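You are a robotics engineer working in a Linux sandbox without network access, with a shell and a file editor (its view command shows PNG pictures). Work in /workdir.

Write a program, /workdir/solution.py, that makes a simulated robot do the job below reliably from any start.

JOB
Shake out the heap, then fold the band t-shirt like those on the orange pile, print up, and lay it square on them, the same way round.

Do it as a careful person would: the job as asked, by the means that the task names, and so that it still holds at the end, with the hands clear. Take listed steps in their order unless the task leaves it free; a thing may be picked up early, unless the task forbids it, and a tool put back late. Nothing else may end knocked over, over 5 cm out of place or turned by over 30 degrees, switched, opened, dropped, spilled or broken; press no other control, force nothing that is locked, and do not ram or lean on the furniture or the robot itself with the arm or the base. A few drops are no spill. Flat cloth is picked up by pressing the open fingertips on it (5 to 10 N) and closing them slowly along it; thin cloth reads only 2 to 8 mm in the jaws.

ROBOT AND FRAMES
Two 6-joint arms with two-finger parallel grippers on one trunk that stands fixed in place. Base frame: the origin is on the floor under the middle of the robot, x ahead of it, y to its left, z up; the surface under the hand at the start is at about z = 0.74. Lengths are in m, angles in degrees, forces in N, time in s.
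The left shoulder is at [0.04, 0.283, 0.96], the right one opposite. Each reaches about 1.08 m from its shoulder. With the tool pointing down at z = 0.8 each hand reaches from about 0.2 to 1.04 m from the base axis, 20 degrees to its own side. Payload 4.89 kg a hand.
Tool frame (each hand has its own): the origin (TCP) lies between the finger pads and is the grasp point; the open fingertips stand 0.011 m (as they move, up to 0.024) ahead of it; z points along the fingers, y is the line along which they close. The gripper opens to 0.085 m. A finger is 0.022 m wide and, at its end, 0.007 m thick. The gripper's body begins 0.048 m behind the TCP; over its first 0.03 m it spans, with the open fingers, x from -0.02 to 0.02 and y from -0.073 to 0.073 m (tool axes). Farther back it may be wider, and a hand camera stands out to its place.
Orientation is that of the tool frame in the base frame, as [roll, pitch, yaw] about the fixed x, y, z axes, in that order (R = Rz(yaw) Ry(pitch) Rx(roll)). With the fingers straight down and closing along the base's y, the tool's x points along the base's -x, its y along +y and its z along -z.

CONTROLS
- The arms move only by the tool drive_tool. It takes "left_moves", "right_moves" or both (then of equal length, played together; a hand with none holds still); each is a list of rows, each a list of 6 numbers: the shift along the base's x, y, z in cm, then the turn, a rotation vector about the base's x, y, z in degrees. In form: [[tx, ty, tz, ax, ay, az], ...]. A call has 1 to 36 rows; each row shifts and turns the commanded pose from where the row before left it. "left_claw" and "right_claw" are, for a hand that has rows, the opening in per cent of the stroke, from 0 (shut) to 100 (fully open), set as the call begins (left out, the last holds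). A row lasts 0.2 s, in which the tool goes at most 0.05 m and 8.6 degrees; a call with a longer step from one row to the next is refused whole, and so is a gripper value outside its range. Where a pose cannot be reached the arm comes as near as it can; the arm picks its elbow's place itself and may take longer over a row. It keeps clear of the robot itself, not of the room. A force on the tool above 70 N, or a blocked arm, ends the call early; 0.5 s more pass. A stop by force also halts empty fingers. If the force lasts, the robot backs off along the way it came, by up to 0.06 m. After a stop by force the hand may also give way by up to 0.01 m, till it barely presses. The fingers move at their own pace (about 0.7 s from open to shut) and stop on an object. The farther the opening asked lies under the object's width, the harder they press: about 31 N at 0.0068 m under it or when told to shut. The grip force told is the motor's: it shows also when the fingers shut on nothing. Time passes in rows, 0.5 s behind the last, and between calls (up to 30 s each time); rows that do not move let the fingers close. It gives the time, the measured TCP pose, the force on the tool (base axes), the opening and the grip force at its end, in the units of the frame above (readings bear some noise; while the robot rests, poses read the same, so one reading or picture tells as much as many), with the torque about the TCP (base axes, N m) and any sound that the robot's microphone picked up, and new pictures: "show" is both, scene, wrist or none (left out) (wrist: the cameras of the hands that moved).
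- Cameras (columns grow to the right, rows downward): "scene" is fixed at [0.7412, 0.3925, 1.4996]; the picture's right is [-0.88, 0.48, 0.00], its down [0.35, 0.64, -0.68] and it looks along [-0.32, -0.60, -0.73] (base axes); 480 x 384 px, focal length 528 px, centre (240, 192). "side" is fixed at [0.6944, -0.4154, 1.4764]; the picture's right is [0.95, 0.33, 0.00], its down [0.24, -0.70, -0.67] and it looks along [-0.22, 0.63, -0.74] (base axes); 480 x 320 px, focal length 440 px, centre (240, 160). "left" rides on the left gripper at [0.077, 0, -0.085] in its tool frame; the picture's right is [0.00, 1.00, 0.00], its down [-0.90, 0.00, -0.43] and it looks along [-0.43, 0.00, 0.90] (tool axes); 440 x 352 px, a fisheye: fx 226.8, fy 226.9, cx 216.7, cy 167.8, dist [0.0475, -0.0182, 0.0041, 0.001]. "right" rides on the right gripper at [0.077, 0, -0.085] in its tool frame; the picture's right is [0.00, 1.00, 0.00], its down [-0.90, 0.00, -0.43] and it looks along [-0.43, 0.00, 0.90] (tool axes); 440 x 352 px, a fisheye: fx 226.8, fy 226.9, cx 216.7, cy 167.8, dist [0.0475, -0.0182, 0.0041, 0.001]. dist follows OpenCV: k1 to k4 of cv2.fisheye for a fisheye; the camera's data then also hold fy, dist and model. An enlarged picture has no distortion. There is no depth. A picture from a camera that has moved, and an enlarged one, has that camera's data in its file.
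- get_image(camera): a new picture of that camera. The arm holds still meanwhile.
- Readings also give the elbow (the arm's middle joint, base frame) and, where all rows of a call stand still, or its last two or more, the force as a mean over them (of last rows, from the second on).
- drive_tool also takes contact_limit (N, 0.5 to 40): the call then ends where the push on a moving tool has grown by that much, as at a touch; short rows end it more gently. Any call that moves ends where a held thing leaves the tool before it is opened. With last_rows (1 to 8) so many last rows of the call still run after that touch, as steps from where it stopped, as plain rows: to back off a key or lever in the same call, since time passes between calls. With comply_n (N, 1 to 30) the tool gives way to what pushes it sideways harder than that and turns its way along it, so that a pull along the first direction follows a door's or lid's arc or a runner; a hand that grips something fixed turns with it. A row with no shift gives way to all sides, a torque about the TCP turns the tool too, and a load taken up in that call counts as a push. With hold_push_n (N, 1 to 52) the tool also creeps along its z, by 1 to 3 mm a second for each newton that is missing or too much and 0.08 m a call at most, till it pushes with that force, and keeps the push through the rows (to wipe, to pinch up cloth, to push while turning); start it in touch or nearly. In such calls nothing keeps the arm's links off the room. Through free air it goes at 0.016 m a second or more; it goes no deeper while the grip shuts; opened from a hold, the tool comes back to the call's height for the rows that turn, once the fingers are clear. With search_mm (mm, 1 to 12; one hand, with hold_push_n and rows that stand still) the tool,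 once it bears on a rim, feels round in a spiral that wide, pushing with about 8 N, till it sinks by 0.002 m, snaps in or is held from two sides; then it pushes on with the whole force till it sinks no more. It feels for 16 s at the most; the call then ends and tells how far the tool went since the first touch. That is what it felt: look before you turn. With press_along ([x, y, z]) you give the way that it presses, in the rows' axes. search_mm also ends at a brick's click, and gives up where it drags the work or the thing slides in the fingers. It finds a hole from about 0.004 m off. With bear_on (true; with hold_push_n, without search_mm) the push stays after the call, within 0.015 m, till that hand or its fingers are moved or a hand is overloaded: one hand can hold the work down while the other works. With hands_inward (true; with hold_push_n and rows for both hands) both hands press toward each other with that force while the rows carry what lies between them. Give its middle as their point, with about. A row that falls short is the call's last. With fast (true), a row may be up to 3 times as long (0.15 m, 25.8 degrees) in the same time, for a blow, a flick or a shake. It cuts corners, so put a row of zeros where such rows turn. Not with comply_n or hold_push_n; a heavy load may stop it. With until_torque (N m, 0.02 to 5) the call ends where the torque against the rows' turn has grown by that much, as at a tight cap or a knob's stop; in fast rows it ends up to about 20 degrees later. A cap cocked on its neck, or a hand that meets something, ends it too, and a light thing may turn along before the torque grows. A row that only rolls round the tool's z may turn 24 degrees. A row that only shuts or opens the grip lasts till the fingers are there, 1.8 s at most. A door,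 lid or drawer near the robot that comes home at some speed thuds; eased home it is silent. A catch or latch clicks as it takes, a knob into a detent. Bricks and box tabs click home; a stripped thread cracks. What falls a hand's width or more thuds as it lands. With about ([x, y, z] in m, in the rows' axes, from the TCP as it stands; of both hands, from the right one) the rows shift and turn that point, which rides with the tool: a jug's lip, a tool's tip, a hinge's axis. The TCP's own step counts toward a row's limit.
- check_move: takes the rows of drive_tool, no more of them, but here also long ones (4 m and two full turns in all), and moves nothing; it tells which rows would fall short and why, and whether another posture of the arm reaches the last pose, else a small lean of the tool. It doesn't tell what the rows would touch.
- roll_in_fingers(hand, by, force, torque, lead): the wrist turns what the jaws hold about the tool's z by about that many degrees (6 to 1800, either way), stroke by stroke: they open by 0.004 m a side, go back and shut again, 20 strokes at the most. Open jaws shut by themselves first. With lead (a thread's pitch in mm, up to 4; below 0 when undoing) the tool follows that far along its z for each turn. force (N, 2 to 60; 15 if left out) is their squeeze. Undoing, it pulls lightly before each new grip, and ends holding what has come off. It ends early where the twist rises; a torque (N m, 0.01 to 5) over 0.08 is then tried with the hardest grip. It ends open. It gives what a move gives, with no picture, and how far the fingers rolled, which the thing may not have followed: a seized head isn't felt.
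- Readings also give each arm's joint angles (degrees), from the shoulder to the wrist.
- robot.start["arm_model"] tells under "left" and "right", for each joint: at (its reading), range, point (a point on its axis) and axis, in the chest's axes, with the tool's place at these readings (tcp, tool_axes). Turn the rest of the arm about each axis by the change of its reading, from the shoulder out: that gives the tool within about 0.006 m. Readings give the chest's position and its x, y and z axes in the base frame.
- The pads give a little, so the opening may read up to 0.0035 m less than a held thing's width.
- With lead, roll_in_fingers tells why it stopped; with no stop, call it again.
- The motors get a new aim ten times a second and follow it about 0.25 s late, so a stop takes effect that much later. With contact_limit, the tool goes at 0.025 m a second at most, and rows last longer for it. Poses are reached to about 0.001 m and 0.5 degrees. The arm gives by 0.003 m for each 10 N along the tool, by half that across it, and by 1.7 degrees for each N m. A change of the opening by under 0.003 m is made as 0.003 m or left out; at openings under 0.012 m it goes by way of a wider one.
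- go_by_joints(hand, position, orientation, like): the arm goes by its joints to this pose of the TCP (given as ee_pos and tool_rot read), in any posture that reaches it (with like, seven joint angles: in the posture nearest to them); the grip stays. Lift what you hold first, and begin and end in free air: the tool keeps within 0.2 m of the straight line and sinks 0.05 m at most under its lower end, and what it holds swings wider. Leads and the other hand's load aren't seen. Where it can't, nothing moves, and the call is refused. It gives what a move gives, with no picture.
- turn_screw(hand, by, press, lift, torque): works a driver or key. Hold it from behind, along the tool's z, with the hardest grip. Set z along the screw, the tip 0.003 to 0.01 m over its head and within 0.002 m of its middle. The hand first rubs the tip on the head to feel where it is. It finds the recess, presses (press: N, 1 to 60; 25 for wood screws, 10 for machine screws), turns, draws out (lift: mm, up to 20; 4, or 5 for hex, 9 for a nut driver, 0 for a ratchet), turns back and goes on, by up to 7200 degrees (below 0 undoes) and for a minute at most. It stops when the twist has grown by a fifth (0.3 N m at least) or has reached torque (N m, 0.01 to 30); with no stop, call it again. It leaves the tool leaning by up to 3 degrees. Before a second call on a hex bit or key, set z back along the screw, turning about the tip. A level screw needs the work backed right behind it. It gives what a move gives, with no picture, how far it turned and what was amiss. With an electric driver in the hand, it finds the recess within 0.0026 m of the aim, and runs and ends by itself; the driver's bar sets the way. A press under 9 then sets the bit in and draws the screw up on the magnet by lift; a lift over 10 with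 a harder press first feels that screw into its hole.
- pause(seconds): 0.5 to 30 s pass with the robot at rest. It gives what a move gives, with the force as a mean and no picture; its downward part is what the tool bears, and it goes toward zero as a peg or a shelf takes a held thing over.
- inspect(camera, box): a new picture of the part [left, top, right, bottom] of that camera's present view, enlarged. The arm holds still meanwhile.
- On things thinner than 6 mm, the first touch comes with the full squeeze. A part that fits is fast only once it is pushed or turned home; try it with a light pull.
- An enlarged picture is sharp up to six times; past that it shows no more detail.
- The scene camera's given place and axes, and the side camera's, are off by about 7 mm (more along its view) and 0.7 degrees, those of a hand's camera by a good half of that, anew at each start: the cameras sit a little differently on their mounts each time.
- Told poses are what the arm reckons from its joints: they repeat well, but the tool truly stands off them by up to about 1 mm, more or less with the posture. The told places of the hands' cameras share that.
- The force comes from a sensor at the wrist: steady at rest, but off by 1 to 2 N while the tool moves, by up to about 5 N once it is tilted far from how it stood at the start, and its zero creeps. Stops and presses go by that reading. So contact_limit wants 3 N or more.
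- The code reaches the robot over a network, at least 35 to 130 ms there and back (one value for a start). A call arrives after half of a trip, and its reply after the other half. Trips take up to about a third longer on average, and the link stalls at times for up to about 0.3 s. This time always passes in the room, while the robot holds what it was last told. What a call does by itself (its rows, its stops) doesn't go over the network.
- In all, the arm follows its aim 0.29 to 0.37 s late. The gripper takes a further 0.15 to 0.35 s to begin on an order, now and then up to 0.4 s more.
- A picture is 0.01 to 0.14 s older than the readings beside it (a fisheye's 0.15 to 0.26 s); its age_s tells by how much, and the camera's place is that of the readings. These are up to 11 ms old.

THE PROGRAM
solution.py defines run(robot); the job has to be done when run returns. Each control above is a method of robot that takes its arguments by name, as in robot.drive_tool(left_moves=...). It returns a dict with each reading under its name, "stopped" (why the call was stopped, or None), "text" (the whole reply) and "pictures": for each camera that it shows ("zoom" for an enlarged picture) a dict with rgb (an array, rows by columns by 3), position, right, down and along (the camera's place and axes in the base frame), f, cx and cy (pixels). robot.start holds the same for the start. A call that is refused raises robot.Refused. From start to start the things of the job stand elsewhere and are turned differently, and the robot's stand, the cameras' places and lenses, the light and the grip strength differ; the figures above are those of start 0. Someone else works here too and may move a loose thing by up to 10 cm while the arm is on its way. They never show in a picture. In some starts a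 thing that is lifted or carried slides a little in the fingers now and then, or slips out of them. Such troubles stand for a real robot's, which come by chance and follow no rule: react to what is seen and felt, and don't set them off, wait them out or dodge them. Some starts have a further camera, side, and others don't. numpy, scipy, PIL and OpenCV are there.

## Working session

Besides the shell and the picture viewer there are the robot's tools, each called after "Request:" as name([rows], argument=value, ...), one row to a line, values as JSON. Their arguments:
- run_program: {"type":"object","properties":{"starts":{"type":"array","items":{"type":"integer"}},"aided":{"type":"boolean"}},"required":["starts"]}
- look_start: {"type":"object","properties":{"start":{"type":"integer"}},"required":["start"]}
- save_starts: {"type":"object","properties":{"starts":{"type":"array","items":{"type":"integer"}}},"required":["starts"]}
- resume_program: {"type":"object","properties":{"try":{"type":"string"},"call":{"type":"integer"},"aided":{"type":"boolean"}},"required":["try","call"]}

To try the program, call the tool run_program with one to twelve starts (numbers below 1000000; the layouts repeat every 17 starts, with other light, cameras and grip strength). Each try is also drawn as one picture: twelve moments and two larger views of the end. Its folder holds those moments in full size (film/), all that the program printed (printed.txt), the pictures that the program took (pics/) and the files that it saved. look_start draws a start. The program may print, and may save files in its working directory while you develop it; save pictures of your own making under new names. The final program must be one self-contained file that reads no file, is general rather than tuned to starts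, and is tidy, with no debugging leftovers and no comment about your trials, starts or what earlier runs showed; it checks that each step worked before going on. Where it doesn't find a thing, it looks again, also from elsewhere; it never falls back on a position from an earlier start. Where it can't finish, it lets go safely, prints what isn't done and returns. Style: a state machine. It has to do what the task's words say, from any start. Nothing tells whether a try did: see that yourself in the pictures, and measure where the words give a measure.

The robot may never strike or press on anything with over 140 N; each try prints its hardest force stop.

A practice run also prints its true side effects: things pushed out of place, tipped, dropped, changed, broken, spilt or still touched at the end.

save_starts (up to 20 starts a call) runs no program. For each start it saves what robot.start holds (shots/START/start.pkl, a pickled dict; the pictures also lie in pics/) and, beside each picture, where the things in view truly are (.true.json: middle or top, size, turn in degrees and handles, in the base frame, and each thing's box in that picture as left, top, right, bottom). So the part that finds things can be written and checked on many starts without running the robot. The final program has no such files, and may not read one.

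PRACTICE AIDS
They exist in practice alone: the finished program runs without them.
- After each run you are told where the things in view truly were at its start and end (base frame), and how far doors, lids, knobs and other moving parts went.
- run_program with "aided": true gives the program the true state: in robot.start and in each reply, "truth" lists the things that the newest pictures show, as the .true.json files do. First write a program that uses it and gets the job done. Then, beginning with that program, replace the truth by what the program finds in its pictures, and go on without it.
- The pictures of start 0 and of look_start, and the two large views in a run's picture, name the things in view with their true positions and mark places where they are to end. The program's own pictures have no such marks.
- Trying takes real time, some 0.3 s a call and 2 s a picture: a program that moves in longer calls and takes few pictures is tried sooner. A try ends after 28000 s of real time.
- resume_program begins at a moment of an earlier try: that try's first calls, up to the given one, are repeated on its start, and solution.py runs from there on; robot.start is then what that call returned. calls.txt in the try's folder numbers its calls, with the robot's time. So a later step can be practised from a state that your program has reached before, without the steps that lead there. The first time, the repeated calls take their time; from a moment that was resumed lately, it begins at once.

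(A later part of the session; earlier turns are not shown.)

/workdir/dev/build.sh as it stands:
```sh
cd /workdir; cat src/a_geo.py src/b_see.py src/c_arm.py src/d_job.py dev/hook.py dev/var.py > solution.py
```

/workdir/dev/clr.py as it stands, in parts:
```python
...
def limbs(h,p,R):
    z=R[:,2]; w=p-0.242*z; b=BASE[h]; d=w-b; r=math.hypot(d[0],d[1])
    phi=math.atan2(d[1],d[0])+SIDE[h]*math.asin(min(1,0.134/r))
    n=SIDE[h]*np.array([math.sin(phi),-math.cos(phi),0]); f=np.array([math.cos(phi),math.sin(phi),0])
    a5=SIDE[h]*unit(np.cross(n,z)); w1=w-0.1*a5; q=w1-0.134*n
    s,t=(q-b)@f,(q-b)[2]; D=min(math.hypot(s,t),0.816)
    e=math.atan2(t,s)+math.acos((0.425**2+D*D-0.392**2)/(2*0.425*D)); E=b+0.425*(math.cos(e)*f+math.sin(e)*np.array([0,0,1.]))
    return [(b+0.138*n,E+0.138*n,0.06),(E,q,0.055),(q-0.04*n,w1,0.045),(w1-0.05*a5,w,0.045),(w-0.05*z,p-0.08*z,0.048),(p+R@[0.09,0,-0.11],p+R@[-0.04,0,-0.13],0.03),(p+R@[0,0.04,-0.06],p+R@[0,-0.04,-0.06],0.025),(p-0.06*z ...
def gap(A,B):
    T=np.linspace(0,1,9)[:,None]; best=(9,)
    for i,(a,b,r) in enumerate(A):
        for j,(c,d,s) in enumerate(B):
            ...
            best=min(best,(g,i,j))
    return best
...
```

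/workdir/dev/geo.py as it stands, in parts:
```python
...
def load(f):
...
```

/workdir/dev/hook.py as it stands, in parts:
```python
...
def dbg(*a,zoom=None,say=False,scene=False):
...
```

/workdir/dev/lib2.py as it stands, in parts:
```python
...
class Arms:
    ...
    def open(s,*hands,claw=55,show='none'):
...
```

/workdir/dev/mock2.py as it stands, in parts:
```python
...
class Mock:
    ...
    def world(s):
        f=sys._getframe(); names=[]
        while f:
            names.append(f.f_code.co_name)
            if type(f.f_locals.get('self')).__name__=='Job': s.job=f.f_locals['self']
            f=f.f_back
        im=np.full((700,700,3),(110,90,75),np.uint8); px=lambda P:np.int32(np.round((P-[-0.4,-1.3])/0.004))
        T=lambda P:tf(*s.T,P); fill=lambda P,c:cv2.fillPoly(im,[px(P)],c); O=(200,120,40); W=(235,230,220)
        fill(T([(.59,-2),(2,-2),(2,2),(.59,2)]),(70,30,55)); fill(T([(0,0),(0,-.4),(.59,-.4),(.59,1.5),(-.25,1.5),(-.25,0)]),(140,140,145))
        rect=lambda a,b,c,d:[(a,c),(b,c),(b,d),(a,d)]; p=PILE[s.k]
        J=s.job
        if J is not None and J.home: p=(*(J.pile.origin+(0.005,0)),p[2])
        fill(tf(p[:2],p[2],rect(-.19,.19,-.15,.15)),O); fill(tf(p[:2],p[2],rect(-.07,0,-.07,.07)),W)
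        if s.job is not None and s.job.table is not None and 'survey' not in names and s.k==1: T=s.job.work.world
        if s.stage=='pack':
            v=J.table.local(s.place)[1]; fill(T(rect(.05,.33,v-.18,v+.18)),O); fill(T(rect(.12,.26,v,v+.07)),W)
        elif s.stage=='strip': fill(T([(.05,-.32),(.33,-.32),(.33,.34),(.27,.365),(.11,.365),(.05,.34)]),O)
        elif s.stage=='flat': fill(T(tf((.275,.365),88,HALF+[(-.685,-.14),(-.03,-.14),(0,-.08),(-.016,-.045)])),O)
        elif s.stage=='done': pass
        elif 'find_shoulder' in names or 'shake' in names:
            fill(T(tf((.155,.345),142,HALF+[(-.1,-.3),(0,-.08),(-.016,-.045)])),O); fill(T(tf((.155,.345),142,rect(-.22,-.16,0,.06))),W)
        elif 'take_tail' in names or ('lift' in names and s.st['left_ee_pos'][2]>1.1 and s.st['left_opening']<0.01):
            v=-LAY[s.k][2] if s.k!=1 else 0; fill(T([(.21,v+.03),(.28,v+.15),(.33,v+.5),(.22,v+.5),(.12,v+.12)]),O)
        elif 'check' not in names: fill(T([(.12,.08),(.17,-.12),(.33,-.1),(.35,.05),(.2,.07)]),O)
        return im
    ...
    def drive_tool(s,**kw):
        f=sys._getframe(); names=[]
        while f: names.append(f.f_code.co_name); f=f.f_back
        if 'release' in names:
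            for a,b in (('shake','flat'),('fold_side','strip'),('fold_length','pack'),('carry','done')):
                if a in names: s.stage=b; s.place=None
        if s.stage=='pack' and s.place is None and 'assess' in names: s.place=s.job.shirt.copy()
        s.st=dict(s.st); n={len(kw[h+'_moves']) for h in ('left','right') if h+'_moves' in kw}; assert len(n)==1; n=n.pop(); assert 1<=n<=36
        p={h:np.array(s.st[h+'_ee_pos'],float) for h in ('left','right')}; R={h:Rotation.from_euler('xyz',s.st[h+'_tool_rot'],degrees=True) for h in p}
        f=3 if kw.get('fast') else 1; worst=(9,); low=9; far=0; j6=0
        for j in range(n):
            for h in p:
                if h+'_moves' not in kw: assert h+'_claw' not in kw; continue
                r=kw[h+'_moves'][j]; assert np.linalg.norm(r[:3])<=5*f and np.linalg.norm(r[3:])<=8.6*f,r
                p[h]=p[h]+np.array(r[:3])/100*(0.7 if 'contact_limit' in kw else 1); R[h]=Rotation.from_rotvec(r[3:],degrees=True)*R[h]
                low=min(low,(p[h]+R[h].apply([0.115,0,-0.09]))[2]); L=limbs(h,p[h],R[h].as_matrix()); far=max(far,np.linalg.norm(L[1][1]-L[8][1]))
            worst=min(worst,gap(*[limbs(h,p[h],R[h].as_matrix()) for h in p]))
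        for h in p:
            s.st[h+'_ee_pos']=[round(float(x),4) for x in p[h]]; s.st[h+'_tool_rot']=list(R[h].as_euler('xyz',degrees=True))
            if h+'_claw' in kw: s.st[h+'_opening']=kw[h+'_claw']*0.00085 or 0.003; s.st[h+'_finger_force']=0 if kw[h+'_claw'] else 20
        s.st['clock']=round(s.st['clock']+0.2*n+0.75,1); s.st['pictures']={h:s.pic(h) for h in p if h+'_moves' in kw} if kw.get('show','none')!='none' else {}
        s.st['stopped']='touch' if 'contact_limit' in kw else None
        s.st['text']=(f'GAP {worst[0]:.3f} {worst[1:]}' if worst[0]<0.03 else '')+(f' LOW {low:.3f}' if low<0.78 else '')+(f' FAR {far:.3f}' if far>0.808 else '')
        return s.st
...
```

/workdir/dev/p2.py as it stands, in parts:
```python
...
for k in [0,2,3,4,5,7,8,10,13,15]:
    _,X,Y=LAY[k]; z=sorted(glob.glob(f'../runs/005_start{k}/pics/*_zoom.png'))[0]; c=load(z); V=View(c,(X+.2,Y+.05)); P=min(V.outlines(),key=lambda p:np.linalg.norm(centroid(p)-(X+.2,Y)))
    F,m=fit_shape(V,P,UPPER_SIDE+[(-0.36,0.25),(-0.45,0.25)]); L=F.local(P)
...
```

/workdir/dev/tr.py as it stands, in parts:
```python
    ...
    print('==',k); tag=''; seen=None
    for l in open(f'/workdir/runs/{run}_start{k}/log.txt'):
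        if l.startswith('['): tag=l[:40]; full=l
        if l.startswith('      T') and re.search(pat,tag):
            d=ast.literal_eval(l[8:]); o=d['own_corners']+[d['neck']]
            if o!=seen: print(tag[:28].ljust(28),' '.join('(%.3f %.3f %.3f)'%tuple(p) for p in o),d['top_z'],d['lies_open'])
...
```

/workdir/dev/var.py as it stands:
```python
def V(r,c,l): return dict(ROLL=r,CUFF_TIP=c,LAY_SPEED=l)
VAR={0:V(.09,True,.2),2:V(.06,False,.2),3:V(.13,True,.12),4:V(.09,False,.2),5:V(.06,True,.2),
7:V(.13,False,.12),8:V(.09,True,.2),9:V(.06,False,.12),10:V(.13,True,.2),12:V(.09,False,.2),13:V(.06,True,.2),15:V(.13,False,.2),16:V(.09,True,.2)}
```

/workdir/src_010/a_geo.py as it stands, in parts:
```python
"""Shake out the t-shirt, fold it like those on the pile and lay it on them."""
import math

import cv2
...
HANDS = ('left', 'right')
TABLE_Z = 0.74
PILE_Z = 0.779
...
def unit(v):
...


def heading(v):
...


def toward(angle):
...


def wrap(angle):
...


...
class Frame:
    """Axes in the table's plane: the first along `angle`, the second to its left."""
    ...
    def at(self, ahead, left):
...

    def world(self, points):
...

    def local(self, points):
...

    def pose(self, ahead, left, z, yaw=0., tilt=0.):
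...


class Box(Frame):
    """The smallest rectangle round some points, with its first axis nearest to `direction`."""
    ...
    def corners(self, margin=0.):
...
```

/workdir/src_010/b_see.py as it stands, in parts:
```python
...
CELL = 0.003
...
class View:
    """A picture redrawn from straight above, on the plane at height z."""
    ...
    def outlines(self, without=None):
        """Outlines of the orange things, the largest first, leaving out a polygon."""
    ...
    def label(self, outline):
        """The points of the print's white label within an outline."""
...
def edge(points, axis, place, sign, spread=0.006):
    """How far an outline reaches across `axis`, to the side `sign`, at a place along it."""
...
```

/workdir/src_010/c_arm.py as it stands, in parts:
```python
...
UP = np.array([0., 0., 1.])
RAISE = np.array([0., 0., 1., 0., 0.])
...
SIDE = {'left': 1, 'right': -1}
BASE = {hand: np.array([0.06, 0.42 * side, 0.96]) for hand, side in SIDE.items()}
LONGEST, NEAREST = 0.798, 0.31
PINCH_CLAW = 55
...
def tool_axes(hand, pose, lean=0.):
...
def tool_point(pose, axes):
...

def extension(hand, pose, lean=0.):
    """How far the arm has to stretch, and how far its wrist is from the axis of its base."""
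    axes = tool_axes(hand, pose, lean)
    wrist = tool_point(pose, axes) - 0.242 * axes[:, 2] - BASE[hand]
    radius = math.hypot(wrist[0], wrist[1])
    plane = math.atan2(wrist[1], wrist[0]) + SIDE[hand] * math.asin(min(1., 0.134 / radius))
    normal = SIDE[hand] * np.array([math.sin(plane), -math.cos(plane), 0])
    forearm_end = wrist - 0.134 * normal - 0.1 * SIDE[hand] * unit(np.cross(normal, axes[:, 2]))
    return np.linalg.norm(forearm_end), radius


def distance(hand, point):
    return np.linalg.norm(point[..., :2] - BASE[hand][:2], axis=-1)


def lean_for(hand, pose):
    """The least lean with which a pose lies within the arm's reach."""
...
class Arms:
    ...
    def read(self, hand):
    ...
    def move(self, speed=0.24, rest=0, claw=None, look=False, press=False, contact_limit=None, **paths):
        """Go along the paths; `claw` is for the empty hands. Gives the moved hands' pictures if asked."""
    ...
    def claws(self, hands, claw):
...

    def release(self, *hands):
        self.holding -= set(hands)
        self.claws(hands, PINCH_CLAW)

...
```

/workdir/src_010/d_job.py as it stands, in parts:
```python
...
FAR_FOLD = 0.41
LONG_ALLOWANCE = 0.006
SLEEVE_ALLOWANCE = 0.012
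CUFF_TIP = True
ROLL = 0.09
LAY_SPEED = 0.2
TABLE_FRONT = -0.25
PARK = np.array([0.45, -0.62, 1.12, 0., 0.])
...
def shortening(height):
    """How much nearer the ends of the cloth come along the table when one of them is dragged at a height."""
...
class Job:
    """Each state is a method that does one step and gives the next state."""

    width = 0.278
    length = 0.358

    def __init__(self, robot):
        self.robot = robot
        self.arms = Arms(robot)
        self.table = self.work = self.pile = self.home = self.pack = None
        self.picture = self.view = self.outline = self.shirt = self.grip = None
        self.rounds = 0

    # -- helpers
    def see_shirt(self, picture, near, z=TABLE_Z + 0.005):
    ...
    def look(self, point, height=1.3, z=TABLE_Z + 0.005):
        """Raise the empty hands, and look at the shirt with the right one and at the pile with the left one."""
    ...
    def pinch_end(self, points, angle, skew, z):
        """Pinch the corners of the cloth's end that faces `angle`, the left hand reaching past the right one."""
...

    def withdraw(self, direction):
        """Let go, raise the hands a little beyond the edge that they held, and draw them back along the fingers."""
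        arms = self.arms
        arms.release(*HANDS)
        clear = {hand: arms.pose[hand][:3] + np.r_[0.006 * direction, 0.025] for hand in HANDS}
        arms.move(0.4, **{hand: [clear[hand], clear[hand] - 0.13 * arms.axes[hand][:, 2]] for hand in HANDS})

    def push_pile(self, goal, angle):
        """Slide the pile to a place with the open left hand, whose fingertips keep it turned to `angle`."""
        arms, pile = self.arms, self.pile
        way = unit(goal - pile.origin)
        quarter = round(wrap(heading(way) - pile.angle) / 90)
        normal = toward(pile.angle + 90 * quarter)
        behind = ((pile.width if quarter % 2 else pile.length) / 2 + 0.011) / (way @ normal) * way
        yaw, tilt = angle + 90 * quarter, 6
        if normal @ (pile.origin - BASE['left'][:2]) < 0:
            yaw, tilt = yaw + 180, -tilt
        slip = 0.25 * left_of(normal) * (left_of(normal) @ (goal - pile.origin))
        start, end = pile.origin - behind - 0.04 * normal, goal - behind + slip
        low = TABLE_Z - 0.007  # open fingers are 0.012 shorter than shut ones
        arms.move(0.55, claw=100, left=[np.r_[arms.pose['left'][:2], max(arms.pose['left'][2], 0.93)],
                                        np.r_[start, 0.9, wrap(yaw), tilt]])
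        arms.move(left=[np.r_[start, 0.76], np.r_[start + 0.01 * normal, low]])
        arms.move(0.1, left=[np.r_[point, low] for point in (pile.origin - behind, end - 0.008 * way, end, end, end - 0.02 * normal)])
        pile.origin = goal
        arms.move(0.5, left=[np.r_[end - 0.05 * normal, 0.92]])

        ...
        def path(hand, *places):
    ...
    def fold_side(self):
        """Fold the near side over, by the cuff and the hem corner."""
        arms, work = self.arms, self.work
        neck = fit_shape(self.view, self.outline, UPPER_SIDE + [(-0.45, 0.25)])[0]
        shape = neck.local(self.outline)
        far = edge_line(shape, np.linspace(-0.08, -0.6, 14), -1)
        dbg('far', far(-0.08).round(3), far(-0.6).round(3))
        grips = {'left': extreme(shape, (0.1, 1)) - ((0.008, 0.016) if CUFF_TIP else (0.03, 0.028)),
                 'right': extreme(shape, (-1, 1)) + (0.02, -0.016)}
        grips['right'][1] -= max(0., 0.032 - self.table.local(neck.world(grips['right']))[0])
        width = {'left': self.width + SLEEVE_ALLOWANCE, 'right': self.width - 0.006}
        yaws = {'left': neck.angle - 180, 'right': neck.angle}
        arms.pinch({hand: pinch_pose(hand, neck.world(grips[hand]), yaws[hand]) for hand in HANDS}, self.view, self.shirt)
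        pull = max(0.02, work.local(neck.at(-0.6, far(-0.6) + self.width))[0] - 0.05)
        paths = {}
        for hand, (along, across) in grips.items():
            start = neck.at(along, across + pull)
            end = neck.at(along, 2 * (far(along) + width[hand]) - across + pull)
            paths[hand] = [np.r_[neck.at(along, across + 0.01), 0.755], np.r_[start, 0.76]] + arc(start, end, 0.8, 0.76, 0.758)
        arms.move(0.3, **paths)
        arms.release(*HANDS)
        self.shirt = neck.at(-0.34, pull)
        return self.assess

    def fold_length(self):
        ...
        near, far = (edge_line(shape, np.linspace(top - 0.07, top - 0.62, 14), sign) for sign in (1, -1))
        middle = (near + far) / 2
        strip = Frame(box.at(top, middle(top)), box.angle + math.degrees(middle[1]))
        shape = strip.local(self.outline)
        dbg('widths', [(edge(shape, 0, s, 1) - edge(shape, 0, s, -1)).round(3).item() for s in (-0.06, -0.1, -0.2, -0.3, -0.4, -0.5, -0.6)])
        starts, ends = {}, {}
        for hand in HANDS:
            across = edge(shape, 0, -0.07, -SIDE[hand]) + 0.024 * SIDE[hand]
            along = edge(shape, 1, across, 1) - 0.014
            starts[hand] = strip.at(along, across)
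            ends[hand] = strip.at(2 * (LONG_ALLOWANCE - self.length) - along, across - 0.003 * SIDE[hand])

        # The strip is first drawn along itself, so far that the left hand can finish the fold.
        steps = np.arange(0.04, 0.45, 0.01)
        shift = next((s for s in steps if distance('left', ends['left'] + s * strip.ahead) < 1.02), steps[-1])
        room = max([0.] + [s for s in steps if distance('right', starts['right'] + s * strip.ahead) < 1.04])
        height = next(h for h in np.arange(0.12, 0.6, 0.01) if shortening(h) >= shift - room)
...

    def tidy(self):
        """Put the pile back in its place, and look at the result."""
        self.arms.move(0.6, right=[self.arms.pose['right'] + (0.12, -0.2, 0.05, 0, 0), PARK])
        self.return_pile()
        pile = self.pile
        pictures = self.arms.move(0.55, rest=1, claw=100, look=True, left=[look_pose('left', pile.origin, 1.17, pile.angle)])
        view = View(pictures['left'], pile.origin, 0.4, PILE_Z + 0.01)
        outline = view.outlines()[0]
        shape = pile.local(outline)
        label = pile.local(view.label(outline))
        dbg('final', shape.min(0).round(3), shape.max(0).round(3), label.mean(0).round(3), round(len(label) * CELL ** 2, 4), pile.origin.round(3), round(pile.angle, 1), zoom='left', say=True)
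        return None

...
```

View /tmp/a.png

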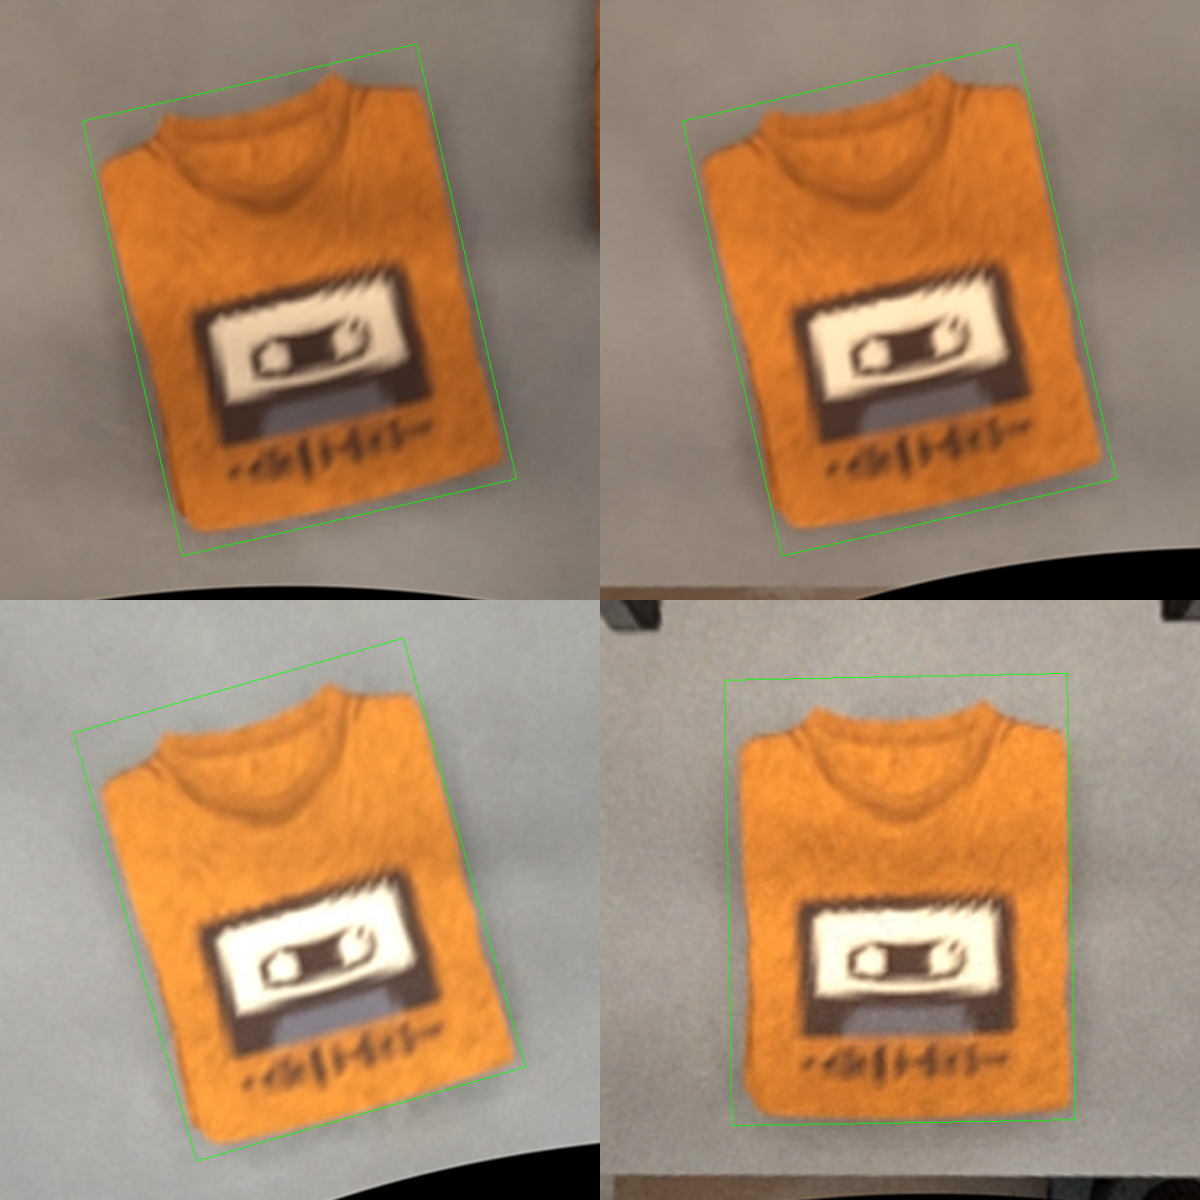

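```bash
cd /workdir && cat > dev/k1.py <<'E'
import sys,ast,re,glob; sys.path.insert(0,'/workdir/dev')
import numpy as np
from geo import load
g={}; exec(''.join(open(f'/workdir/src/{n}.py').read() for n in('a_geo','b_see','c_arm')),g); globals().update({k:v for k,v in g.items() if not k.startswith('__')})
run=sys.argv[1]; zi=int(sys.argv[2])
for k in sys.argv[3:]:
    d=f'/workdir/runs/{run}_start{k}'
    zs=sorted(glob.glob(d+'/pics/*_zoom.png'))
    if len(zs)<=zi: continue
    z=zs[zi]; f=[f for f in sorted(glob.glob(d+'/pics/*_right.png')) if f<z][-1]
    L=open(d+'/log.txt').read().split('\n'); i=[i for i,l in enumerate(L) if l.startswith('   * assess')][zi]
    T=[ast.literal_eval(l[8:]) for l in L[:i] if l.startswith('      T')][-1]
    c=np.array(T['centre'][:2]); v=View(load(f),c,0.3,TABLE_Z+0.018); o=v.outlines()[0]; b=Box(o,np.array([0,-1.]))
    lab=b.local(v.label(o)).mean(0); sh=b.local(o); cr=np.median([edge(sh,1,a,-1) for a in np.linspace(-.1,.1,9)])
    hem=b.local(np.array(T['own_corners'])[:2,:2]); nk=b.local(np.array(T['neck'][:2])); co=b.local(np.array(T['corners'])[:,:2])
    print(k,f'len {b.length:.3f} w {b.width:.3f} crease {cr+b.length/2:.3f} label {lab[0]-cr:.3f} {lab[1]:.3f} hem',(hem[:,0]-cr).round(3),f'sum {hem[:,0].mean()-cr+lab[0]-cr:.3f} neck-label {nk[0]-lab[0]:.3f} necklat {nk[1]:.3f} truecrease',np.sort(co[:,0]-cr)[:2].round(3),'true w',np.ptp(co[:,1]).round(3),'widths',[(edge(sh,0,s,1)-edge(sh,0,s,-1)).round(3).item() for s in (-.12,-.04,.04,.1)])
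E
python dev/k1.py 010 2 0 2 3 4 5 8 9 10 12 13 15
cat > dev/g3.py <<'E'
import sys,numpy as np
g={}; exec(''.join(open(f'/workdir/src/{n}.py').read() for n in('a_geo','b_see','c_arm')),g)
from clr import limbs,gap
def st(h,pose):
    l=g['lean_for'](h,pose); A=g['tool_axes'](h,pose,l); return limbs(h,g['tool_point'](pose,A),A),l
for skew,tilt in ((30,28),(60,38),(0,0)):
  for th in (-15,0,15):
    print('skew',skew,tilt,'theta',th)
    for y in (0.55,0.45,0.35,0.25):
        o=[]
        for x in (0.45,0.5,0.55,0.6):
            P=g['Frame']((x,y),th); w=[]
            for a,z in ((-0.19,1.13),(-0.05,0.98),(0.105,0.79)):
                (A,la),(B,lb)=st('left',P.pose(a,0.11,z,90,0)),st('right',P.pose(a,-0.11,z,90+skew,tilt))
                w.append((gap(A,B),la,lb))
            m=min(v[0] for v in w); o.append(f"{m[0]:5.2f}({m[1]}{m[2]}) l{w[0][1]:3d} r{w[2][2]:2d}")
        print('  ',y,' | '.join(o))
E
cd dev && python g3.py
```

```text
0 len 0.320 w 0.299 crease 0.001 label 0.121 -0.004 hem [0.314 0.293] sum 0.424 neck-label 0.173 necklat -0.019 truecrease [-0.009  0.007] true w 0.296 widths [0.291, 0.297, 0.288, 0.288]
2 len 0.316 w 0.295 crease 0.002 label 0.126 -0.001 hem [0.306 0.3  ] sum 0.428 neck-label 0.158 necklat -0.004 truecrease [-0.002  0.007] true w 0.281 widths [0.295, 0.289, 0.286, 0.28]
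3 len 0.331 w 0.296 crease 0.003 label 0.131 -0.006 hem [0.291 0.298] sum 0.425 neck-label 0.178 necklat -0.015 truecrease [-0.001 -0.   ] true w 0.274 widths [0.288, 0.288, 0.288, 0.282]
4 len 0.324 w 0.288 crease -0.000 label 0.122 -0.012 hem [0.315 0.28 ] sum 0.420 neck-label 0.147 necklat -0.018 truecrease [-0.007  0.   ] true w 0.281 widths [0.285, 0.282, 0.276, 0.267]
5 len 0.318 w 0.298 crease 0.002 label 0.124 -0.020 hem [0.323 0.304] sum 0.438 neck-label 0.178 necklat -0.025 truecrease [0.009 0.01 ] true w 0.292 widths [0.294, 0.288, 0.282, 0.279]
8 len 0.313 w 0.298 crease 0.002 label 0.119 -0.001 hem [0.31  0.303] sum 0.426 neck-label 0.183 necklat -0.013 truecrease [0.002 0.01 ] true w 0.28 widths [0.287, 0.295, 0.293, 0.281]
9 len 0.326 w 0.288 crease 0.003 label 0.137 -0.012 hem [0.287 0.287] sum 0.424 neck-label 0.149 necklat -0.007 truecrease [-0.003 -0.002] true w 0.287 widths [0.282, 0.279, 0.285, 0.285]
10 len 0.328 w 0.300 crease 0.005 label 0.119 0.010 hem [0.324 0.302] sum 0.432 neck-label 0.187 necklat 0.007 truecrease [0.002 0.015] true w 0.288 widths [0.294, 0.294, 0.294, 0.288]
12 len 0.321 w 0.295 crease 0.001 label 0.140 -0.031 hem [0.295 0.287] sum 0.430 neck-label 0.111 necklat -0.037 truecrease [0.    0.003] true w 0.276 widths [0.294, 0.282, 0.274, 0.265]
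13 len 0.333 w 0.297 crease 0.003 label 0.127 -0.027 hem [0.317 0.309] sum 0.440 neck-label 0.178 necklat -0.026 truecrease [0.    0.007] true w 0.279 widths [0.297, 0.282, 0.276, 0.273]
15 len 0.322 w 0.310 crease 0.001 label 0.130 -0.009 hem [0.314 0.315] sum 0.445 neck-label 0.176 necklat -0.002 truecrease [0.006 0.013] true w 0.313 widths [0.308, 0.304, 0.296, 0.296]
skew 30 28 theta -15
   0.55 -0.04(03) l  0 r 0 |  0.01(03) l  0 r 0 |  0.06(03) l  0 r 9 |  0.10(03) l  0 r21
   0.45  0.01(03) l -4 r 0 |  0.07(03) l  0 r 0 |  0.10(54) l  0 r 0 |  0.10(54) l  0 r 0
   0.35  0.05(06) l-14 r 0 |  0.10(54) l -4 r 0 |  0.10(54) l  0 r 0 |  0.10(54) l  0 r 0
   0.25  0.10(54) l-18 r 0 |  0.10(54) l -6 r 0 |  0.10(54) l  0 r 0 |  0.10(54) l  0 r 0
skew 30 28 theta 0
   0.55  0.01(03) l  0 r 9 |  0.06(03) l  0 r18 |  0.11(54) l  0 r33 |  0.12(54) l  0 r48
   0.45  0.04(06) l-16 r 0 |  0.10(54) l -6 r 0 |  0.10(54) l  0 r 6 |  0.10(54) l  0 r18
   0.35  0.10(54) l-24 r 0 |  0.10(54) l-14 r 0 |  0.10(54) l -2 r 0 |  0.10(54) l  0 r 0
   0.25  0.08(56) l-24 r 0 |  0.09(54) l-12 r 0 |  0.10(54) l -2 r 0 |  0.10(54) l  0 r 0
skew 30 28 theta 15
   0.55  0.07(03) l-12 r30 |  0.11(54) l -4 r51 |  0.11(54) l  0 r54 |  0.12(56) l  0 r54
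   0.45  0.10(54) l-26 r 6 |  0.10(54) l-16 r15 |  0.10(54) l -6 r27 |  0.10(54) l  0 r39
   0.35  0.07(56) l-30 r 0 |  0.08(54) l-18 r 0 |  0.09(54) l -8 r 9 |  0.10(54) l  0 r18
   0.25  0.06(54) l-22 r 0 |  0.08(54) l-14 r 0 |  0.09(54) l -4 r 0 |  0.10(54) l  0 r 3
skew 60 38 theta -15
   0.55  0.03(03) l  0 r 6 |  0.08(03) l  0 r15 |  0.10(56) l  0 r27 |  0.11(56) l  0 r51
   0.45  0.05(06) l -4 r 0 |  0.09(56) l  0 r 0 |  0.09(56) l  0 r 6 |  0.10(56) l  0 r15
   0.35  0.07(07) l-14 r 0 |  0.09(56) l -4 r 0 |  0.09(56) l  0 r 0 |  0.09(56) l  0 r 0
   0.25  0.09(56) l-18 r 0 |  0.09(56) l -6 r 0 |  0.09(56) l  0 r 0 |  0.09(56) l  0 r 0
skew 60 38 theta 0
   0.55  0.06(03) l  0 r30 |  0.10(56) l  0 r45 |  0.11(56) l  0 r60 |  0.11(56) l  0 r63
   0.45  0.07(07) l-16 r 9 |  0.09(56) l -6 r18 |  0.10(56) l  0 r27 |  0.10(56) l  0 r39
   0.35  0.09(56) l-24 r 0 |  0.09(56) l-14 r 0 |  0.09(56) l -2 r12 |  0.09(56) l  0 r21
   0.25  0.06(56) l-24 r 0 |  0.08(56) l-12 r 0 |  0.09(56) l -2 r 0 |  0.09(56) l  0 r 9
skew 60 38 theta 15
   0.55  0.09(07) l-12 r60 |  0.11(56) l -4 r69 |  0.11(56) l  0 r72 |  0.11(56) l  0 r75
   0.45  0.09(56) l-26 r30 |  0.09(56) l-16 r39 |  0.09(56) l -6 r51 |  0.10(56) l  0 r66
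   0.35  0.05(56) l-30 r12 |  0.07(56) l-18 r21 |  0.08(56) l -8 r30 |  0.09(56) l  0 r39
   0.25  0.05(56) l-22 r 0 |  0.06(56) l-14 r 6 |  0.09(56) l -4 r15 |  0.09(56) l  0 r24
skew 0 0 theta -15
   0.55 -0.08(03) l  0 r12 | -0.03(03) l  0 r18 |  0.00(03) l  0 r27 |  0.04(03) l  0 r36
   0.45 -0.02(03) l -4 r 0 |  0.03(03) l  0 r 0 |  0.05(55) l  0 r 6 |  0.07(55) l  0 r15
   0.35  0.03(55) l-14 r 0 |  0.03(34) l -4 r 0 |  0.03(55) l  0 r 0 |  0.03(55) l  0 r 0
   0.25  0.03(55) l-18 r 0 |  0.03(55) l -6 r 0 |  0.03(55) l  0 r 0 |  0.03(55) l  0 r 0
skew 0 0 theta 0
   0.55 -0.05(03) l  0 r21 | -0.01(03) l  0 r30 |  0.04(03) l  0 r39 |  0.08(03) l  0 r51
   0.45  0.02(03) l-16 r 3 |  0.03(55) l -6 r 9 |  0.05(55) l  0 r15 |  0.06(55) l  0 r24
   0.35  0.03(55) l-24 r 0 |  0.03(55) l-14 r 0 |  0.03(55) l -2 r 0 |  0.03(55) l  0 r 6
   0.25  0.03(55) l-24 r 0 |  0.03(55) l-12 r 0 |  0.03(55) l -2 r 0 |  0.03(55) l  0 r 0
skew 0 0 theta 15
   0.55 -0.02(03) l-12 r33 |  0.05(03) l -4 r42 |  0.08(55) l  0 r63 |  0.09(55) l  0 r63
   0.45  0.03(55) l-26 r12 |  0.04(55) l-16 r18 |  0.04(55) l -6 r24 |  0.05(55) l  0 r33
   0.35  0.03(55) l-30 r 0 |  0.03(55) l-18 r 0 |  0.03(55) l -8 r 6 |  0.03(55) l  0 r15
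   0.25  0.02(55) l-22 r 0 |  0.02(55) l-14 r 0 |  0.03(55) l -4 r 0 |  0.03(55) l  0 r 0
```

```bash
cd /workdir && python - <<'E'
import re
p='src/c_arm.py'; s=open(p).read()
old=s[s.index('def extension('):s.index('def distance(')]
new='''def joints(hand, pose, axes):
    """The end of the forearm and the wrist, from the arm's base, and the axis of shoulder and elbow."""
    wrist = tool_point(pose, axes) - 0.242 * axes[:, 2] - BASE[hand]
    plane = heading(wrist) + SIDE[hand] * math.degrees(math.asin(min(1., 0.134 / math.hypot(*wrist[:2]))))
    normal = SIDE[hand] * np.r_[toward(plane - 90), 0]
    return wrist - 0.134 * normal - 0.1 * SIDE[hand] * unit(np.cross(normal, axes[:, 2])), wrist, normal


def extension(hand, pose, lean=0.):
    """How far the arm has to stretch, and how far its wrist is from the axis of its base."""
    forearm_end, wrist, _ = joints(hand, pose, tool_axes(hand, pose, lean))
    return np.linalg.norm(forearm_end), math.hypot(*wrist[:2])


def shoulder_gap(left, right):
    """The room between the right gripper and the left upper arm, with the hands at these poses."""
    forearm_end, _, normal = joints('left', left, tool_axes('left', left, lean_for('left', left)))
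    along, stretch = unit(forearm_end), min(np.linalg.norm(forearm_end), LONGEST)
    up = unit(UP - along[2] * along)
    foot = (0.425 ** 2 - 0.392 ** 2 + stretch ** 2) / (2 * stretch)
    elbow = foot * along + math.sqrt(0.425 ** 2 - foot ** 2) * up
    upper_arm = BASE['left'] + 0.138 * normal + np.linspace(0, 1, 12)[:, None] * elbow
    gripper = right[:3] - np.linspace(0.06, 0.3, 9)[:, None] * tool_axes('right', right, lean_for('right', right))[:, 2]
    return np.linalg.norm(upper_arm[:, None] - gripper, axis=2).min() - 0.11


'''
s=s.replace(old,new); open(p,'w').write(s)

p='src/d_job.py'; s=open(p).read()
s=s.replace('''LONG_ALLOWANCE = 0.006
''','''STRIP_LENGTH = 0.668
OVERLAP = 0.021
HEM_AND_LABEL = 0.43
''').replace('''CUFF_TIP = True
ROLL = 0.09
LAY_SPEED = 0.2
''','''ROLL = 0.13
BITE = 0.014
OPEN_BITE = 0.014
LET_CLAW = 30
LET_Z = 0.764
''').replace('''    width = 0.278
    length = 0.358
''','''    width = 0.268
    length = 0.345
''').replace("((0.008, 0.016) if CUFF_TIP else (0.03, 0.028))","(0.008, 0.016)").replace("far(-0.6) + self.width))[0] - 0.05)","far(-0.6) + self.width))[0] - 0.05)")
old=s[s.index('    def withdraw('):s.index('    def push_pile(')]
new='''    def withdraw(self, direction):
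        """Loosen the fingers and stroke outward over the edge that they held, which flattens the pinched tuck."""
        arms = self.arms
        arms.release(*HANDS, claw=LET_CLAW)
        arms.move(0.12, **{hand: [arms.pose[hand][:3] + np.r_[along * direction, rise]
                                  for along, rise in ((0.024, 0), (0.045, 0.004), (0.05, 0.025))] for hand in HANDS})
        arms.move(0.5, **{hand: [arms.pose[hand] + 0.1 * RAISE] for hand in HANDS})

'''
s=s.replace(old,new)
old=s[s.index('            along = edge(shape, 1, across, 1) - 0.014'):s.index('    def tidy(')]
new='''            along = edge(shape, 1, across, 1) - BITE
            starts[hand] = strip.at(along, across)
            ends[hand] = strip.at(-STRIP_LENGTH - OVERLAP - along, across - 0.003 * SIDE[hand])

        # The strip is first drawn along itself, so far that the left hand can finish the fold.
        steps = np.arange(0.03, 0.45, 0.01)
        least, enough = (next((s for s in steps if distance('left', ends['left'] + s * strip.ahead) < reach), steps[-1])
                         for reach in (1.015, 0.96))
        room = max([0.] + [s for s in steps if distance('right', starts['right'] + s * strip.ahead) < 1.04])
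        shift = np.clip(room, least, enough)
        lead = min(shift, room)
        height = next(h for h in np.arange(0.12, 0.6, 0.01) if shortening(h) - shortening(0.12) >= shift - lead)
        dbg('shift', round(shift, 3), 'lead', round(lead, 3), 'height', round(height, 2), 'strip', strip.origin.round(3), round(strip.angle, 1))
        self.pinch_end(starts, strip.angle, 30, TABLE_Z + 0.001)
        paths = {}
        for hand in HANDS:
            start, end = Frame(starts[hand], strip.angle), Frame(ends[hand] + shift * strip.ahead, strip.angle)
            paths[hand] = [np.r_[start.at(0, 0), 0.76], np.r_[start.at(0.3 * lead, 0), TABLE_Z + 0.8 * height],
                           np.r_[start.at(lead, 0), TABLE_Z + height], np.r_[start.at(lead - height, 0), TABLE_Z + ROLL],
                           np.r_[end.at(0.2, 0), TABLE_Z + ROLL], np.r_[end.at(0.04, 0), TABLE_Z + 0.055],
                           np.r_[end.at(0, 0), LET_Z]]
        arms.move(**paths)
        self.withdraw(-strip.ahead)
        self.shirt = strip.at(shift - 1.5 * self.length, 0)
        return self.assess

    def measure_pack(self):
        self.see_shirt(self.picture, self.shirt, TABLE_Z + 0.018)
        label = self.view.label(self.outline)
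        self.pack = pack = Box(self.outline, -self.work.left)
        dbg('pack', round(pack.angle, 1), round(pack.length, 3), round(pack.width, 3), round(pack.fill, 3), (pack.local(label).mean(0) + (pack.length / 2, 0)).round(3), round(len(label) * CELL ** 2, 4))
        return pack.local(label).mean(axis=0)[0] + pack.length / 2

    def hanging(self, pile, half=0.11):
        """The poses of the hands in which the folded shirt hangs over the near end of a pile."""
        back = -pile.length / 2 - 0.012
        return {'left': pile.pose(back, half, PILE_Z + 0.34, 90), 'right': pile.pose(back, -half, PILE_Z + 0.34, 150, 38)}

    def fetch_pile(self):
        """If both hands cannot work over the pile, slide it to where they can."""
        self.measure_pack()
        pile, pack = self.pile, self.pack
        rim = np.vstack([np.linspace(a, b, 20) for a, b in zip(pack.corners(), np.roll(pack.corners(), 1, axis=0))])

        def cost(shift):
            moved = copy.copy(pile)
            moved.origin = pile.world(shift)
            stretch = max(distance(hand, moved.at(pile.length / 2 - 0.02, 0.11 * SIDE[hand])) for hand in HANDS)
            room = shoulder_gap(**self.hanging(moved))
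            gap = np.max(abs(moved.local(rim)) - (pile.length / 2, pile.width / 2), axis=1).min()
            overhang = TABLE_FRONT + 0.14 - self.table.local(moved.origin)[0]
            pushed = np.any(shift)
            return (100 * (pushed and (gap < 0.045 or overhang > 0)) + 0.12 * pushed + 0.2 * np.linalg.norm(shift) + 0.2 * abs(shift).min()
                    + 30 * max(0, stretch - 1.04) + max(0, stretch - 0.96) + 30 * max(0, 0.055 - room) + max(0, 0.09 - room))

        shifts = [size * toward(angle + slant) for size in np.arange(0.06, 0.4, 0.03)
                  for angle in (-90, 180) for slant in (0, -12, 12, -24, 24)]
        shift = min([np.zeros(2)] + shifts, key=cost)
        dbg('pile', pile.origin.round(3), round(pile.angle, 1), round(pile.length, 3), round(pile.width, 3), 'shift', shift.round(2), round(cost(shift), 3))
        if np.any(shift):
            self.arms.move(0.6, right=[PARK])
            self.home = self.home or Frame(pile.origin, pile.angle)
            self.push_pile(pile.world(shift), pile.angle)
            self.look(self.shirt, 1.25)
        return self.carry

    def carry(self):
        """Lift the folded shirt by its open end, where all layers are held, and lay it on the pile from the fold on."""
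        arms = self.arms
        label = self.measure_pack()
        pile, pack = self.pile, self.pack
        dbg('pile', pile.origin.round(3), round(pile.angle, 1), round(pile.length, 3), round(pile.width, 3))
        shape = pack.local(self.outline)
        drop = min(HEM_AND_LABEL - label, label + 0.175) - OPEN_BITE
        along = drop - pack.length / 2
        sides = {hand: edge(shape, 0, along - 0.03, SIDE[hand]) - 0.028 * SIDE[hand] for hand in HANDS}
        poses = self.pinch_end({hand: pack.at(along, sides[hand]) for hand in HANDS}, pack.angle + 180, 30, TABLE_Z + 0.002)
        turn = wrap(pile.angle - pack.angle)
        hang = self.hanging(pile)
        above = pack.at(along - 0.24, 0)
        goal = drop - 0.02 - pile.length / 2
        over = Frame((hang['left'][:2] + hang['right'][:2]) / 2, pile.angle)

        lift, lay = {}, {}
        for hand in HANDS:
            across, grip = sides[hand], poses[hand][3:]
            lift[hand] = [np.r_[pack.at(along, across), 0.775], np.r_[pack.at(along - 0.12, across), 0.95]]
            for middle, z, share in ((above, 1.1, 0.1), ((above + over.origin) / 2, 1.13, 0.6), (over.origin, hang[hand][2], 1)):
                point = Frame(middle, pack.angle + share * turn).at(0, across)
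                lift[hand].append(np.r_[point, z, grip + share * (hang[hand][3:] - grip)])
            laid = (grip[0] + turn, 15 * (hand == 'right'))
            lay[hand] = [np.r_[over.at(0.01, across), PILE_Z + drop + 0.01],
                         np.r_[pile.at(goal - 0.05, across), PILE_Z + 0.07, laid], np.r_[pile.at(goal, across), PILE_Z + LET_Z - TABLE_Z - 0.003]]
        arms.move(left=lift['left'][:2], right=lift['right'][:2], look=True)
        arms.move(0.3, rest=3, left=lift['left'][2:], right=lift['right'][2:])
        dbg('hang', scene=True)
        arms.move(0.2, **lay)
        self.withdraw(pile.ahead)
        return self.tidy

'''
s=s.replace(old,new); open(p,'w').write(s)
p='src/a_geo.py'; s=open(p).read(); s=s.replace('import math\n','import copy\nimport math\n'); open(p,'w').write(s)
p='src/c_arm.py'; s=open(p).read()
s=s.replace('''    def release(self, *hands):
        self.holding -= set(hands)
        self.claws(hands, PINCH_CLAW)''','''    def release(self, *hands, claw=PINCH_CLAW):
        self.holding -= set(hands)
        self.claws(hands, claw)'''); open(p,'w').write(s)
p='dev/mock2.py'; s=open(p).read()
s=s.replace("fill(T(rect(.05,.33,v-.18,v+.18)),O); fill(T(rect(.12,.26,v,v+.07)),W)","fill(T(rect(.05,.33,v-.175,v+.175)),O); fill(T(rect(.12,.26,v,v+.07)),W)").replace("worst[0]<0.03","worst[0]<0.05")
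open(p,'w').write(s)
open('dev/var.py','w').write('''def V(b,c,z,o): return dict(BITE=b,LET_CLAW=c,LET_Z=z,OPEN_BITE=o)
VAR={0:V(.014,25,.760,.014),2:V(.006,25,.760,.022),3:V(.014,45,.760,.014),4:V(.006,45,.760,.022),5:V(.014,25,.774,.022),
7:V(.006,25,.774,.014),8:V(.014,45,.774,.022),9:V(.006,45,.774,.014),10:V(.014,30,.766,.014),11:V(.006,30,.766,.014),13:V(.014,30,.766,.022),15:V(.006,30,.766,.022),16:V(.014,30,.766,.014)}
''')
E
sh dev/build.sh; cd dev; python mock2.py 0 2 3 4 5 6 7 8 9 10 11 12 13 14 15 16
```

```text
final [-0.18  -0.137] [0.175 0.141] [-0.034  0.001] 0.0088 [0.47  0.592] -17.7
0 clock 102.2 cpu 1.3
    * shift 0.1 lead 0.1 height 0.12 strip [0.626 0.313] 90.0
    [39] fold_length n21 clk 71.2 (+5. ... ff 20 GAP 0.050 (0, 4)
    * pile [0.47  0.592] -17.7 0.365 0.286 shift [0. 0.] 0.071
    [51] carry n22 clk 91.2 (+5.2) rea ... ff 20 GAP 0.028 (0, 3)
    [54] carry n12 clk 94.4 (+3.2) rea ... ff 20 GAP 0.034 (0, 3)
final [-0.178 -0.141] [0.173 0.139] [-0.036  0.002] 0.0087 [0.467 0.507] 1.2
2 clock 102.0 cpu 1.3
    * shift 0.27 lead 0.27 height 0.12 strip [0.691 0.219] 90.0
    [39] fold_length n24 clk 72.0 (+5. ... ff 20 GAP 0.047 (0, 4)
    * pile [0.467 0.507] 1.2 0.363 0.288 shift [0. 0.] 0.06
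final [-0.18  -0.141] [0.174 0.14 ] [-0.035 -0.002] 0.0088 [0.539 0.501] 11.6
3 clock 121.0 cpu 1.4
    * shift 0.21 lead 0.21 height 0.12 strip [0.743 0.261] 90.0
    [39] fold_length n24 clk 71.8 (+5. ... ff 20 GAP 0.043 (0, 4)
    * pile [0.539 0.501] 11.8 0.364 0.289 shift [-0.03 -0.15] 0.156
    [52] carry/pinch_end/pinch n2 clk ... ff 0 GAP 0.034 (3, 5)
    [53] carry/pinch_end/pinch n4 clk ... ff 0 GAP 0.034 (3, 5)
    [54] carry/pinch_end/pinch/claws n ... ff 20 GAP 0.036 (3, 5)
    [56] carry n6 clk 97.5 (+2.0) real ... ff 20 GAP 0.019 (3, 5)
    [57] carry n18 clk 101.8 (+4.3) re ... ff 20 GAP 0.022 (3, 5)
final [-0.179 -0.142] [0.173 0.141] [-0.034 -0.001] 0.0086 [0.443 0.536] 10.1
4 clock 121.0 cpu 1.4
    * shift 0.17 lead 0.17 height 0.12 strip [0.626 0.261] 90.1
    [39] fold_length n23 clk 71.5 (+5. ... ff 20 GAP 0.048 (0, 4)
    * pile [0.443 0.536] 9.8 0.361 0.289 shift [ 0.   -0.12] 0.144
final [-0.18  -0.139] [0.174 0.141] [-0.033  0.001] 0.0091 [0.479 0.366] -9.2
5 clock 100.2 cpu 1.3
    * shift 0.31 lead 0.31 height 0.12 strip [0.691 0.175] 90.0
    [39] fold_length n24 clk 71.5 (+5. ... ff 20 GAP 0.050 (0, 4)
    * pile [0.479 0.366] -9.2 0.364 0.288 shift [0. 0.] 0.0
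final [-0.178 -0.139] [0.173 0.14 ] [-0.034  0.   ] 0.0087 [0.545 0.48 ] 0.0
6 clock 101.8 cpu 1.3
    * shift 0.26 lead 0.26 height 0.12 strip [0.738 0.217] 90.0
    [39] fold_length n24 clk 72.0 (+5. ... ff 20 GAP 0.043 (0, 4)
    * pile [0.545 0.48 ] 0.0 0.357 0.288 shift [0. 0.] 0.059
    [46] carry/pinch_end/pinch n2 clk ... ff 0 GAP 0.036 (3, 5)
    [47] carry/pinch_end/pinch n4 clk ... ff 0 GAP 0.036 (3, 5)
    [48] carry/pinch_end/pinch/claws n ... ff 20 GAP 0.036 (3, 5)
    [50] carry n6 clk 86.2 (+2.0) real ... ff 20 GAP 0.019 (3, 5)
    [51] carry n19 clk 90.8 (+4.6) rea ... ff 20 GAP 0.022 (3, 5)
final [-0.18  -0.139] [0.173 0.141] [-0.036  0.001] 0.0088 [0.462 0.699] -14.9
7 clock 121.8 cpu 1.5
    * shift 0.03 lead 0.03 height 0.12 strip [0.638 0.412] 90.0
    [35] fold_length/pinch_end/pinch n ... ff 0 GAP 0.044 (0, 4)
    * pile [0.462 0.699] -15.3 0.363 0.289 shift [ 0.09 -0.19] 0.185
final [-0.179 -0.139] [0.175 0.14 ] [-0.034  0.001] 0.0086 [0.485 0.676] -4.8
8 clock 122.2 cpu 1.4
    * shift 0.13 lead 0.13 height 0.12 strip [0.689 0.36 ] 90.0
    [39] fold_length n20 clk 71.0 (+4. ... ff 20 GAP 0.047 (0, 4)
    * pile [0.485 0.676] -4.8 0.365 0.287 shift [ 0.05 -0.23] 0.178
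final [-0.179 -0.141] [0.174 0.139] [-0.034 -0.001] 0.009 [0.453 0.572] 17.0
9 clock 121.5 cpu 1.5
    * shift 0.16 lead 0.16 height 0.12 strip [0.64  0.274] 90.0
    * pile [0.453 0.572] 17.0 0.363 0.288 shift [-0.04 -0.18] 0.165
final [-0.18  -0.141] [0.175 0.138] [-0.035 -0.002] 0.0087 [0.515 0.648] 15.8
10 clock 123.2 cpu 1.4
    * shift 0.07 lead 0.07 height 0.12 strip [0.69 0.42] 90.0
    [35] fold_length/pinch_end/pinch n ... ff 0 GAP 0.048 (0, 4)
    [39] fold_length n21 clk 70.4 (+5. ... ff 20 GAP 0.047 (0, 4)
    * pile [0.515 0.648] 15.7 0.365 0.288 shift [-0.11 -0.25] 0.196
final [-0.178 -0.136] [0.176 0.137] [-0.034  0.   ] 0.0091 [0.561 0.542] 0.0
11 clock 121.2 cpu 1.4
    * shift 0.16 lead 0.16 height 0.12 strip [0.738 0.314] 90.0
    [39] fold_length n22 clk 71.4 (+5. ... ff 20 GAP 0.040 (0, 4)
    * pile [0.561 0.542] 0.0 0.363 0.282 shift [ 0.   -0.15] 0.155
    [52] carry/pinch_end/pinch n2 clk ... ff 0 GAP 0.035 (3, 5)
    [53] carry/pinch_end/pinch n4 clk ... ff 0 GAP 0.035 (3, 5)
    [54] carry/pinch_end/pinch/claws n ... ff 20 GAP 0.036 (3, 5)
    [56] carry n6 clk 97.5 (+2.0) real ... ff 20 GAP 0.019 (3, 5)
    [57] carry n19 clk 102.0 (+4.5) re ... ff 20 GAP 0.022 (3, 5)
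final [-0.18  -0.141] [0.175 0.141] [-0.036 -0.   ] 0.0085 [0.448 0.672] -3.0
12 clock 122.0 cpu 1.4
    * shift 0.03 lead 0.03 height 0.12 strip [0.689 0.46 ] 90.0
    [34] fold_length/pinch_end n6 clk ... ff 0 GAP 0.039 (0, 4)
    [35] fold_length/pinch_end/pinch n ... ff 0 GAP 0.037 (0, 4)
    [39] fold_length n20 clk 70.8 (+4. ... ff 20 GAP 0.047 (0, 4)
    * pile [0.448 0.672] -3.2 0.365 0.29 shift [ 0.05 -0.23] 0.178
final [-0.178 -0.139] [0.173 0.14 ] [-0.034  0.002] 0.0093 [0.461 0.723] 0.0
13 clock 124.7 cpu 1.5
    * shift 0.03 lead 0.03 height 0.12 strip [0.638 0.42 ] 90.0
    [35] fold_length/pinch_end/pinch n ... ff 0 GAP 0.043 (0, 4)
    * pile [0.461 0.723] 0.0 0.357 0.288 shift [ 0.   -0.33] 0.186
final [-0.178 -0.139] [0.173 0.137] [-0.032  0.   ] 0.0087 [0.521 0.402] 0.0
14 clock 100.8 cpu 1.3
    * shift 0.31 lead 0.31 height 0.12 strip [0.691 0.173] 90.0
    [39] fold_length n25 clk 72.0 (+5. ... ff 20 GAP 0.049 (0, 4)
    * pile [0.521 0.402] 0.0 0.357 0.285 shift [0. 0.] 0.0
final [-0.179 -0.142] [0.174 0.139] [-0.036 -0.001] 0.009 [0.473 0.573] 18.1
15 clock 122.2 cpu 1.4
    * shift 0.16 lead 0.16 height 0.12 strip [0.638 0.273] 90.0
    * pile [0.473 0.573] 18.0 0.362 0.289 shift [-0.07 -0.16] 0.171
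final [-0.181 -0.142] [0.175 0.14 ] [-0.035 -0.002] 0.0091 [0.669 0.418] 9.9
16 clock 121.5 cpu 1.4
    * shift 0.37 lead 0.19 height 0.37 strip [0.826 0.221] 90.0
    [39] fold_length n30 clk 72.8 (+6. ... ff 20 GAP 0.015 (3, 5)
    [40] fold_length/withdraw/release/ ... ff 0 GAP 0.047 (3, 5)
    * pile [0.669 0.418] 10.1 0.366 0.289 shift [-0.12  0.02] 0.203
    [52] carry/pinch_end/pinch n2 clk ... ff 0 GAP 0.001 (3, 5)
    [53] carry/pinch_end/pinch n4 clk ... ff 0 GAP 0.001 (3, 5)
    [54] carry/pinch_end/pinch/claws n ... ff 20 GAP 0.001 (3, 5)
    [56] carry n6 clk 98.5 (+2.0) real ... ff 20 GAP -0.017 (3, 5)
    [57] carry n19 clk 103.0 (+4.5) re ... ff 20 GAP -0.014 (3, 5)
```

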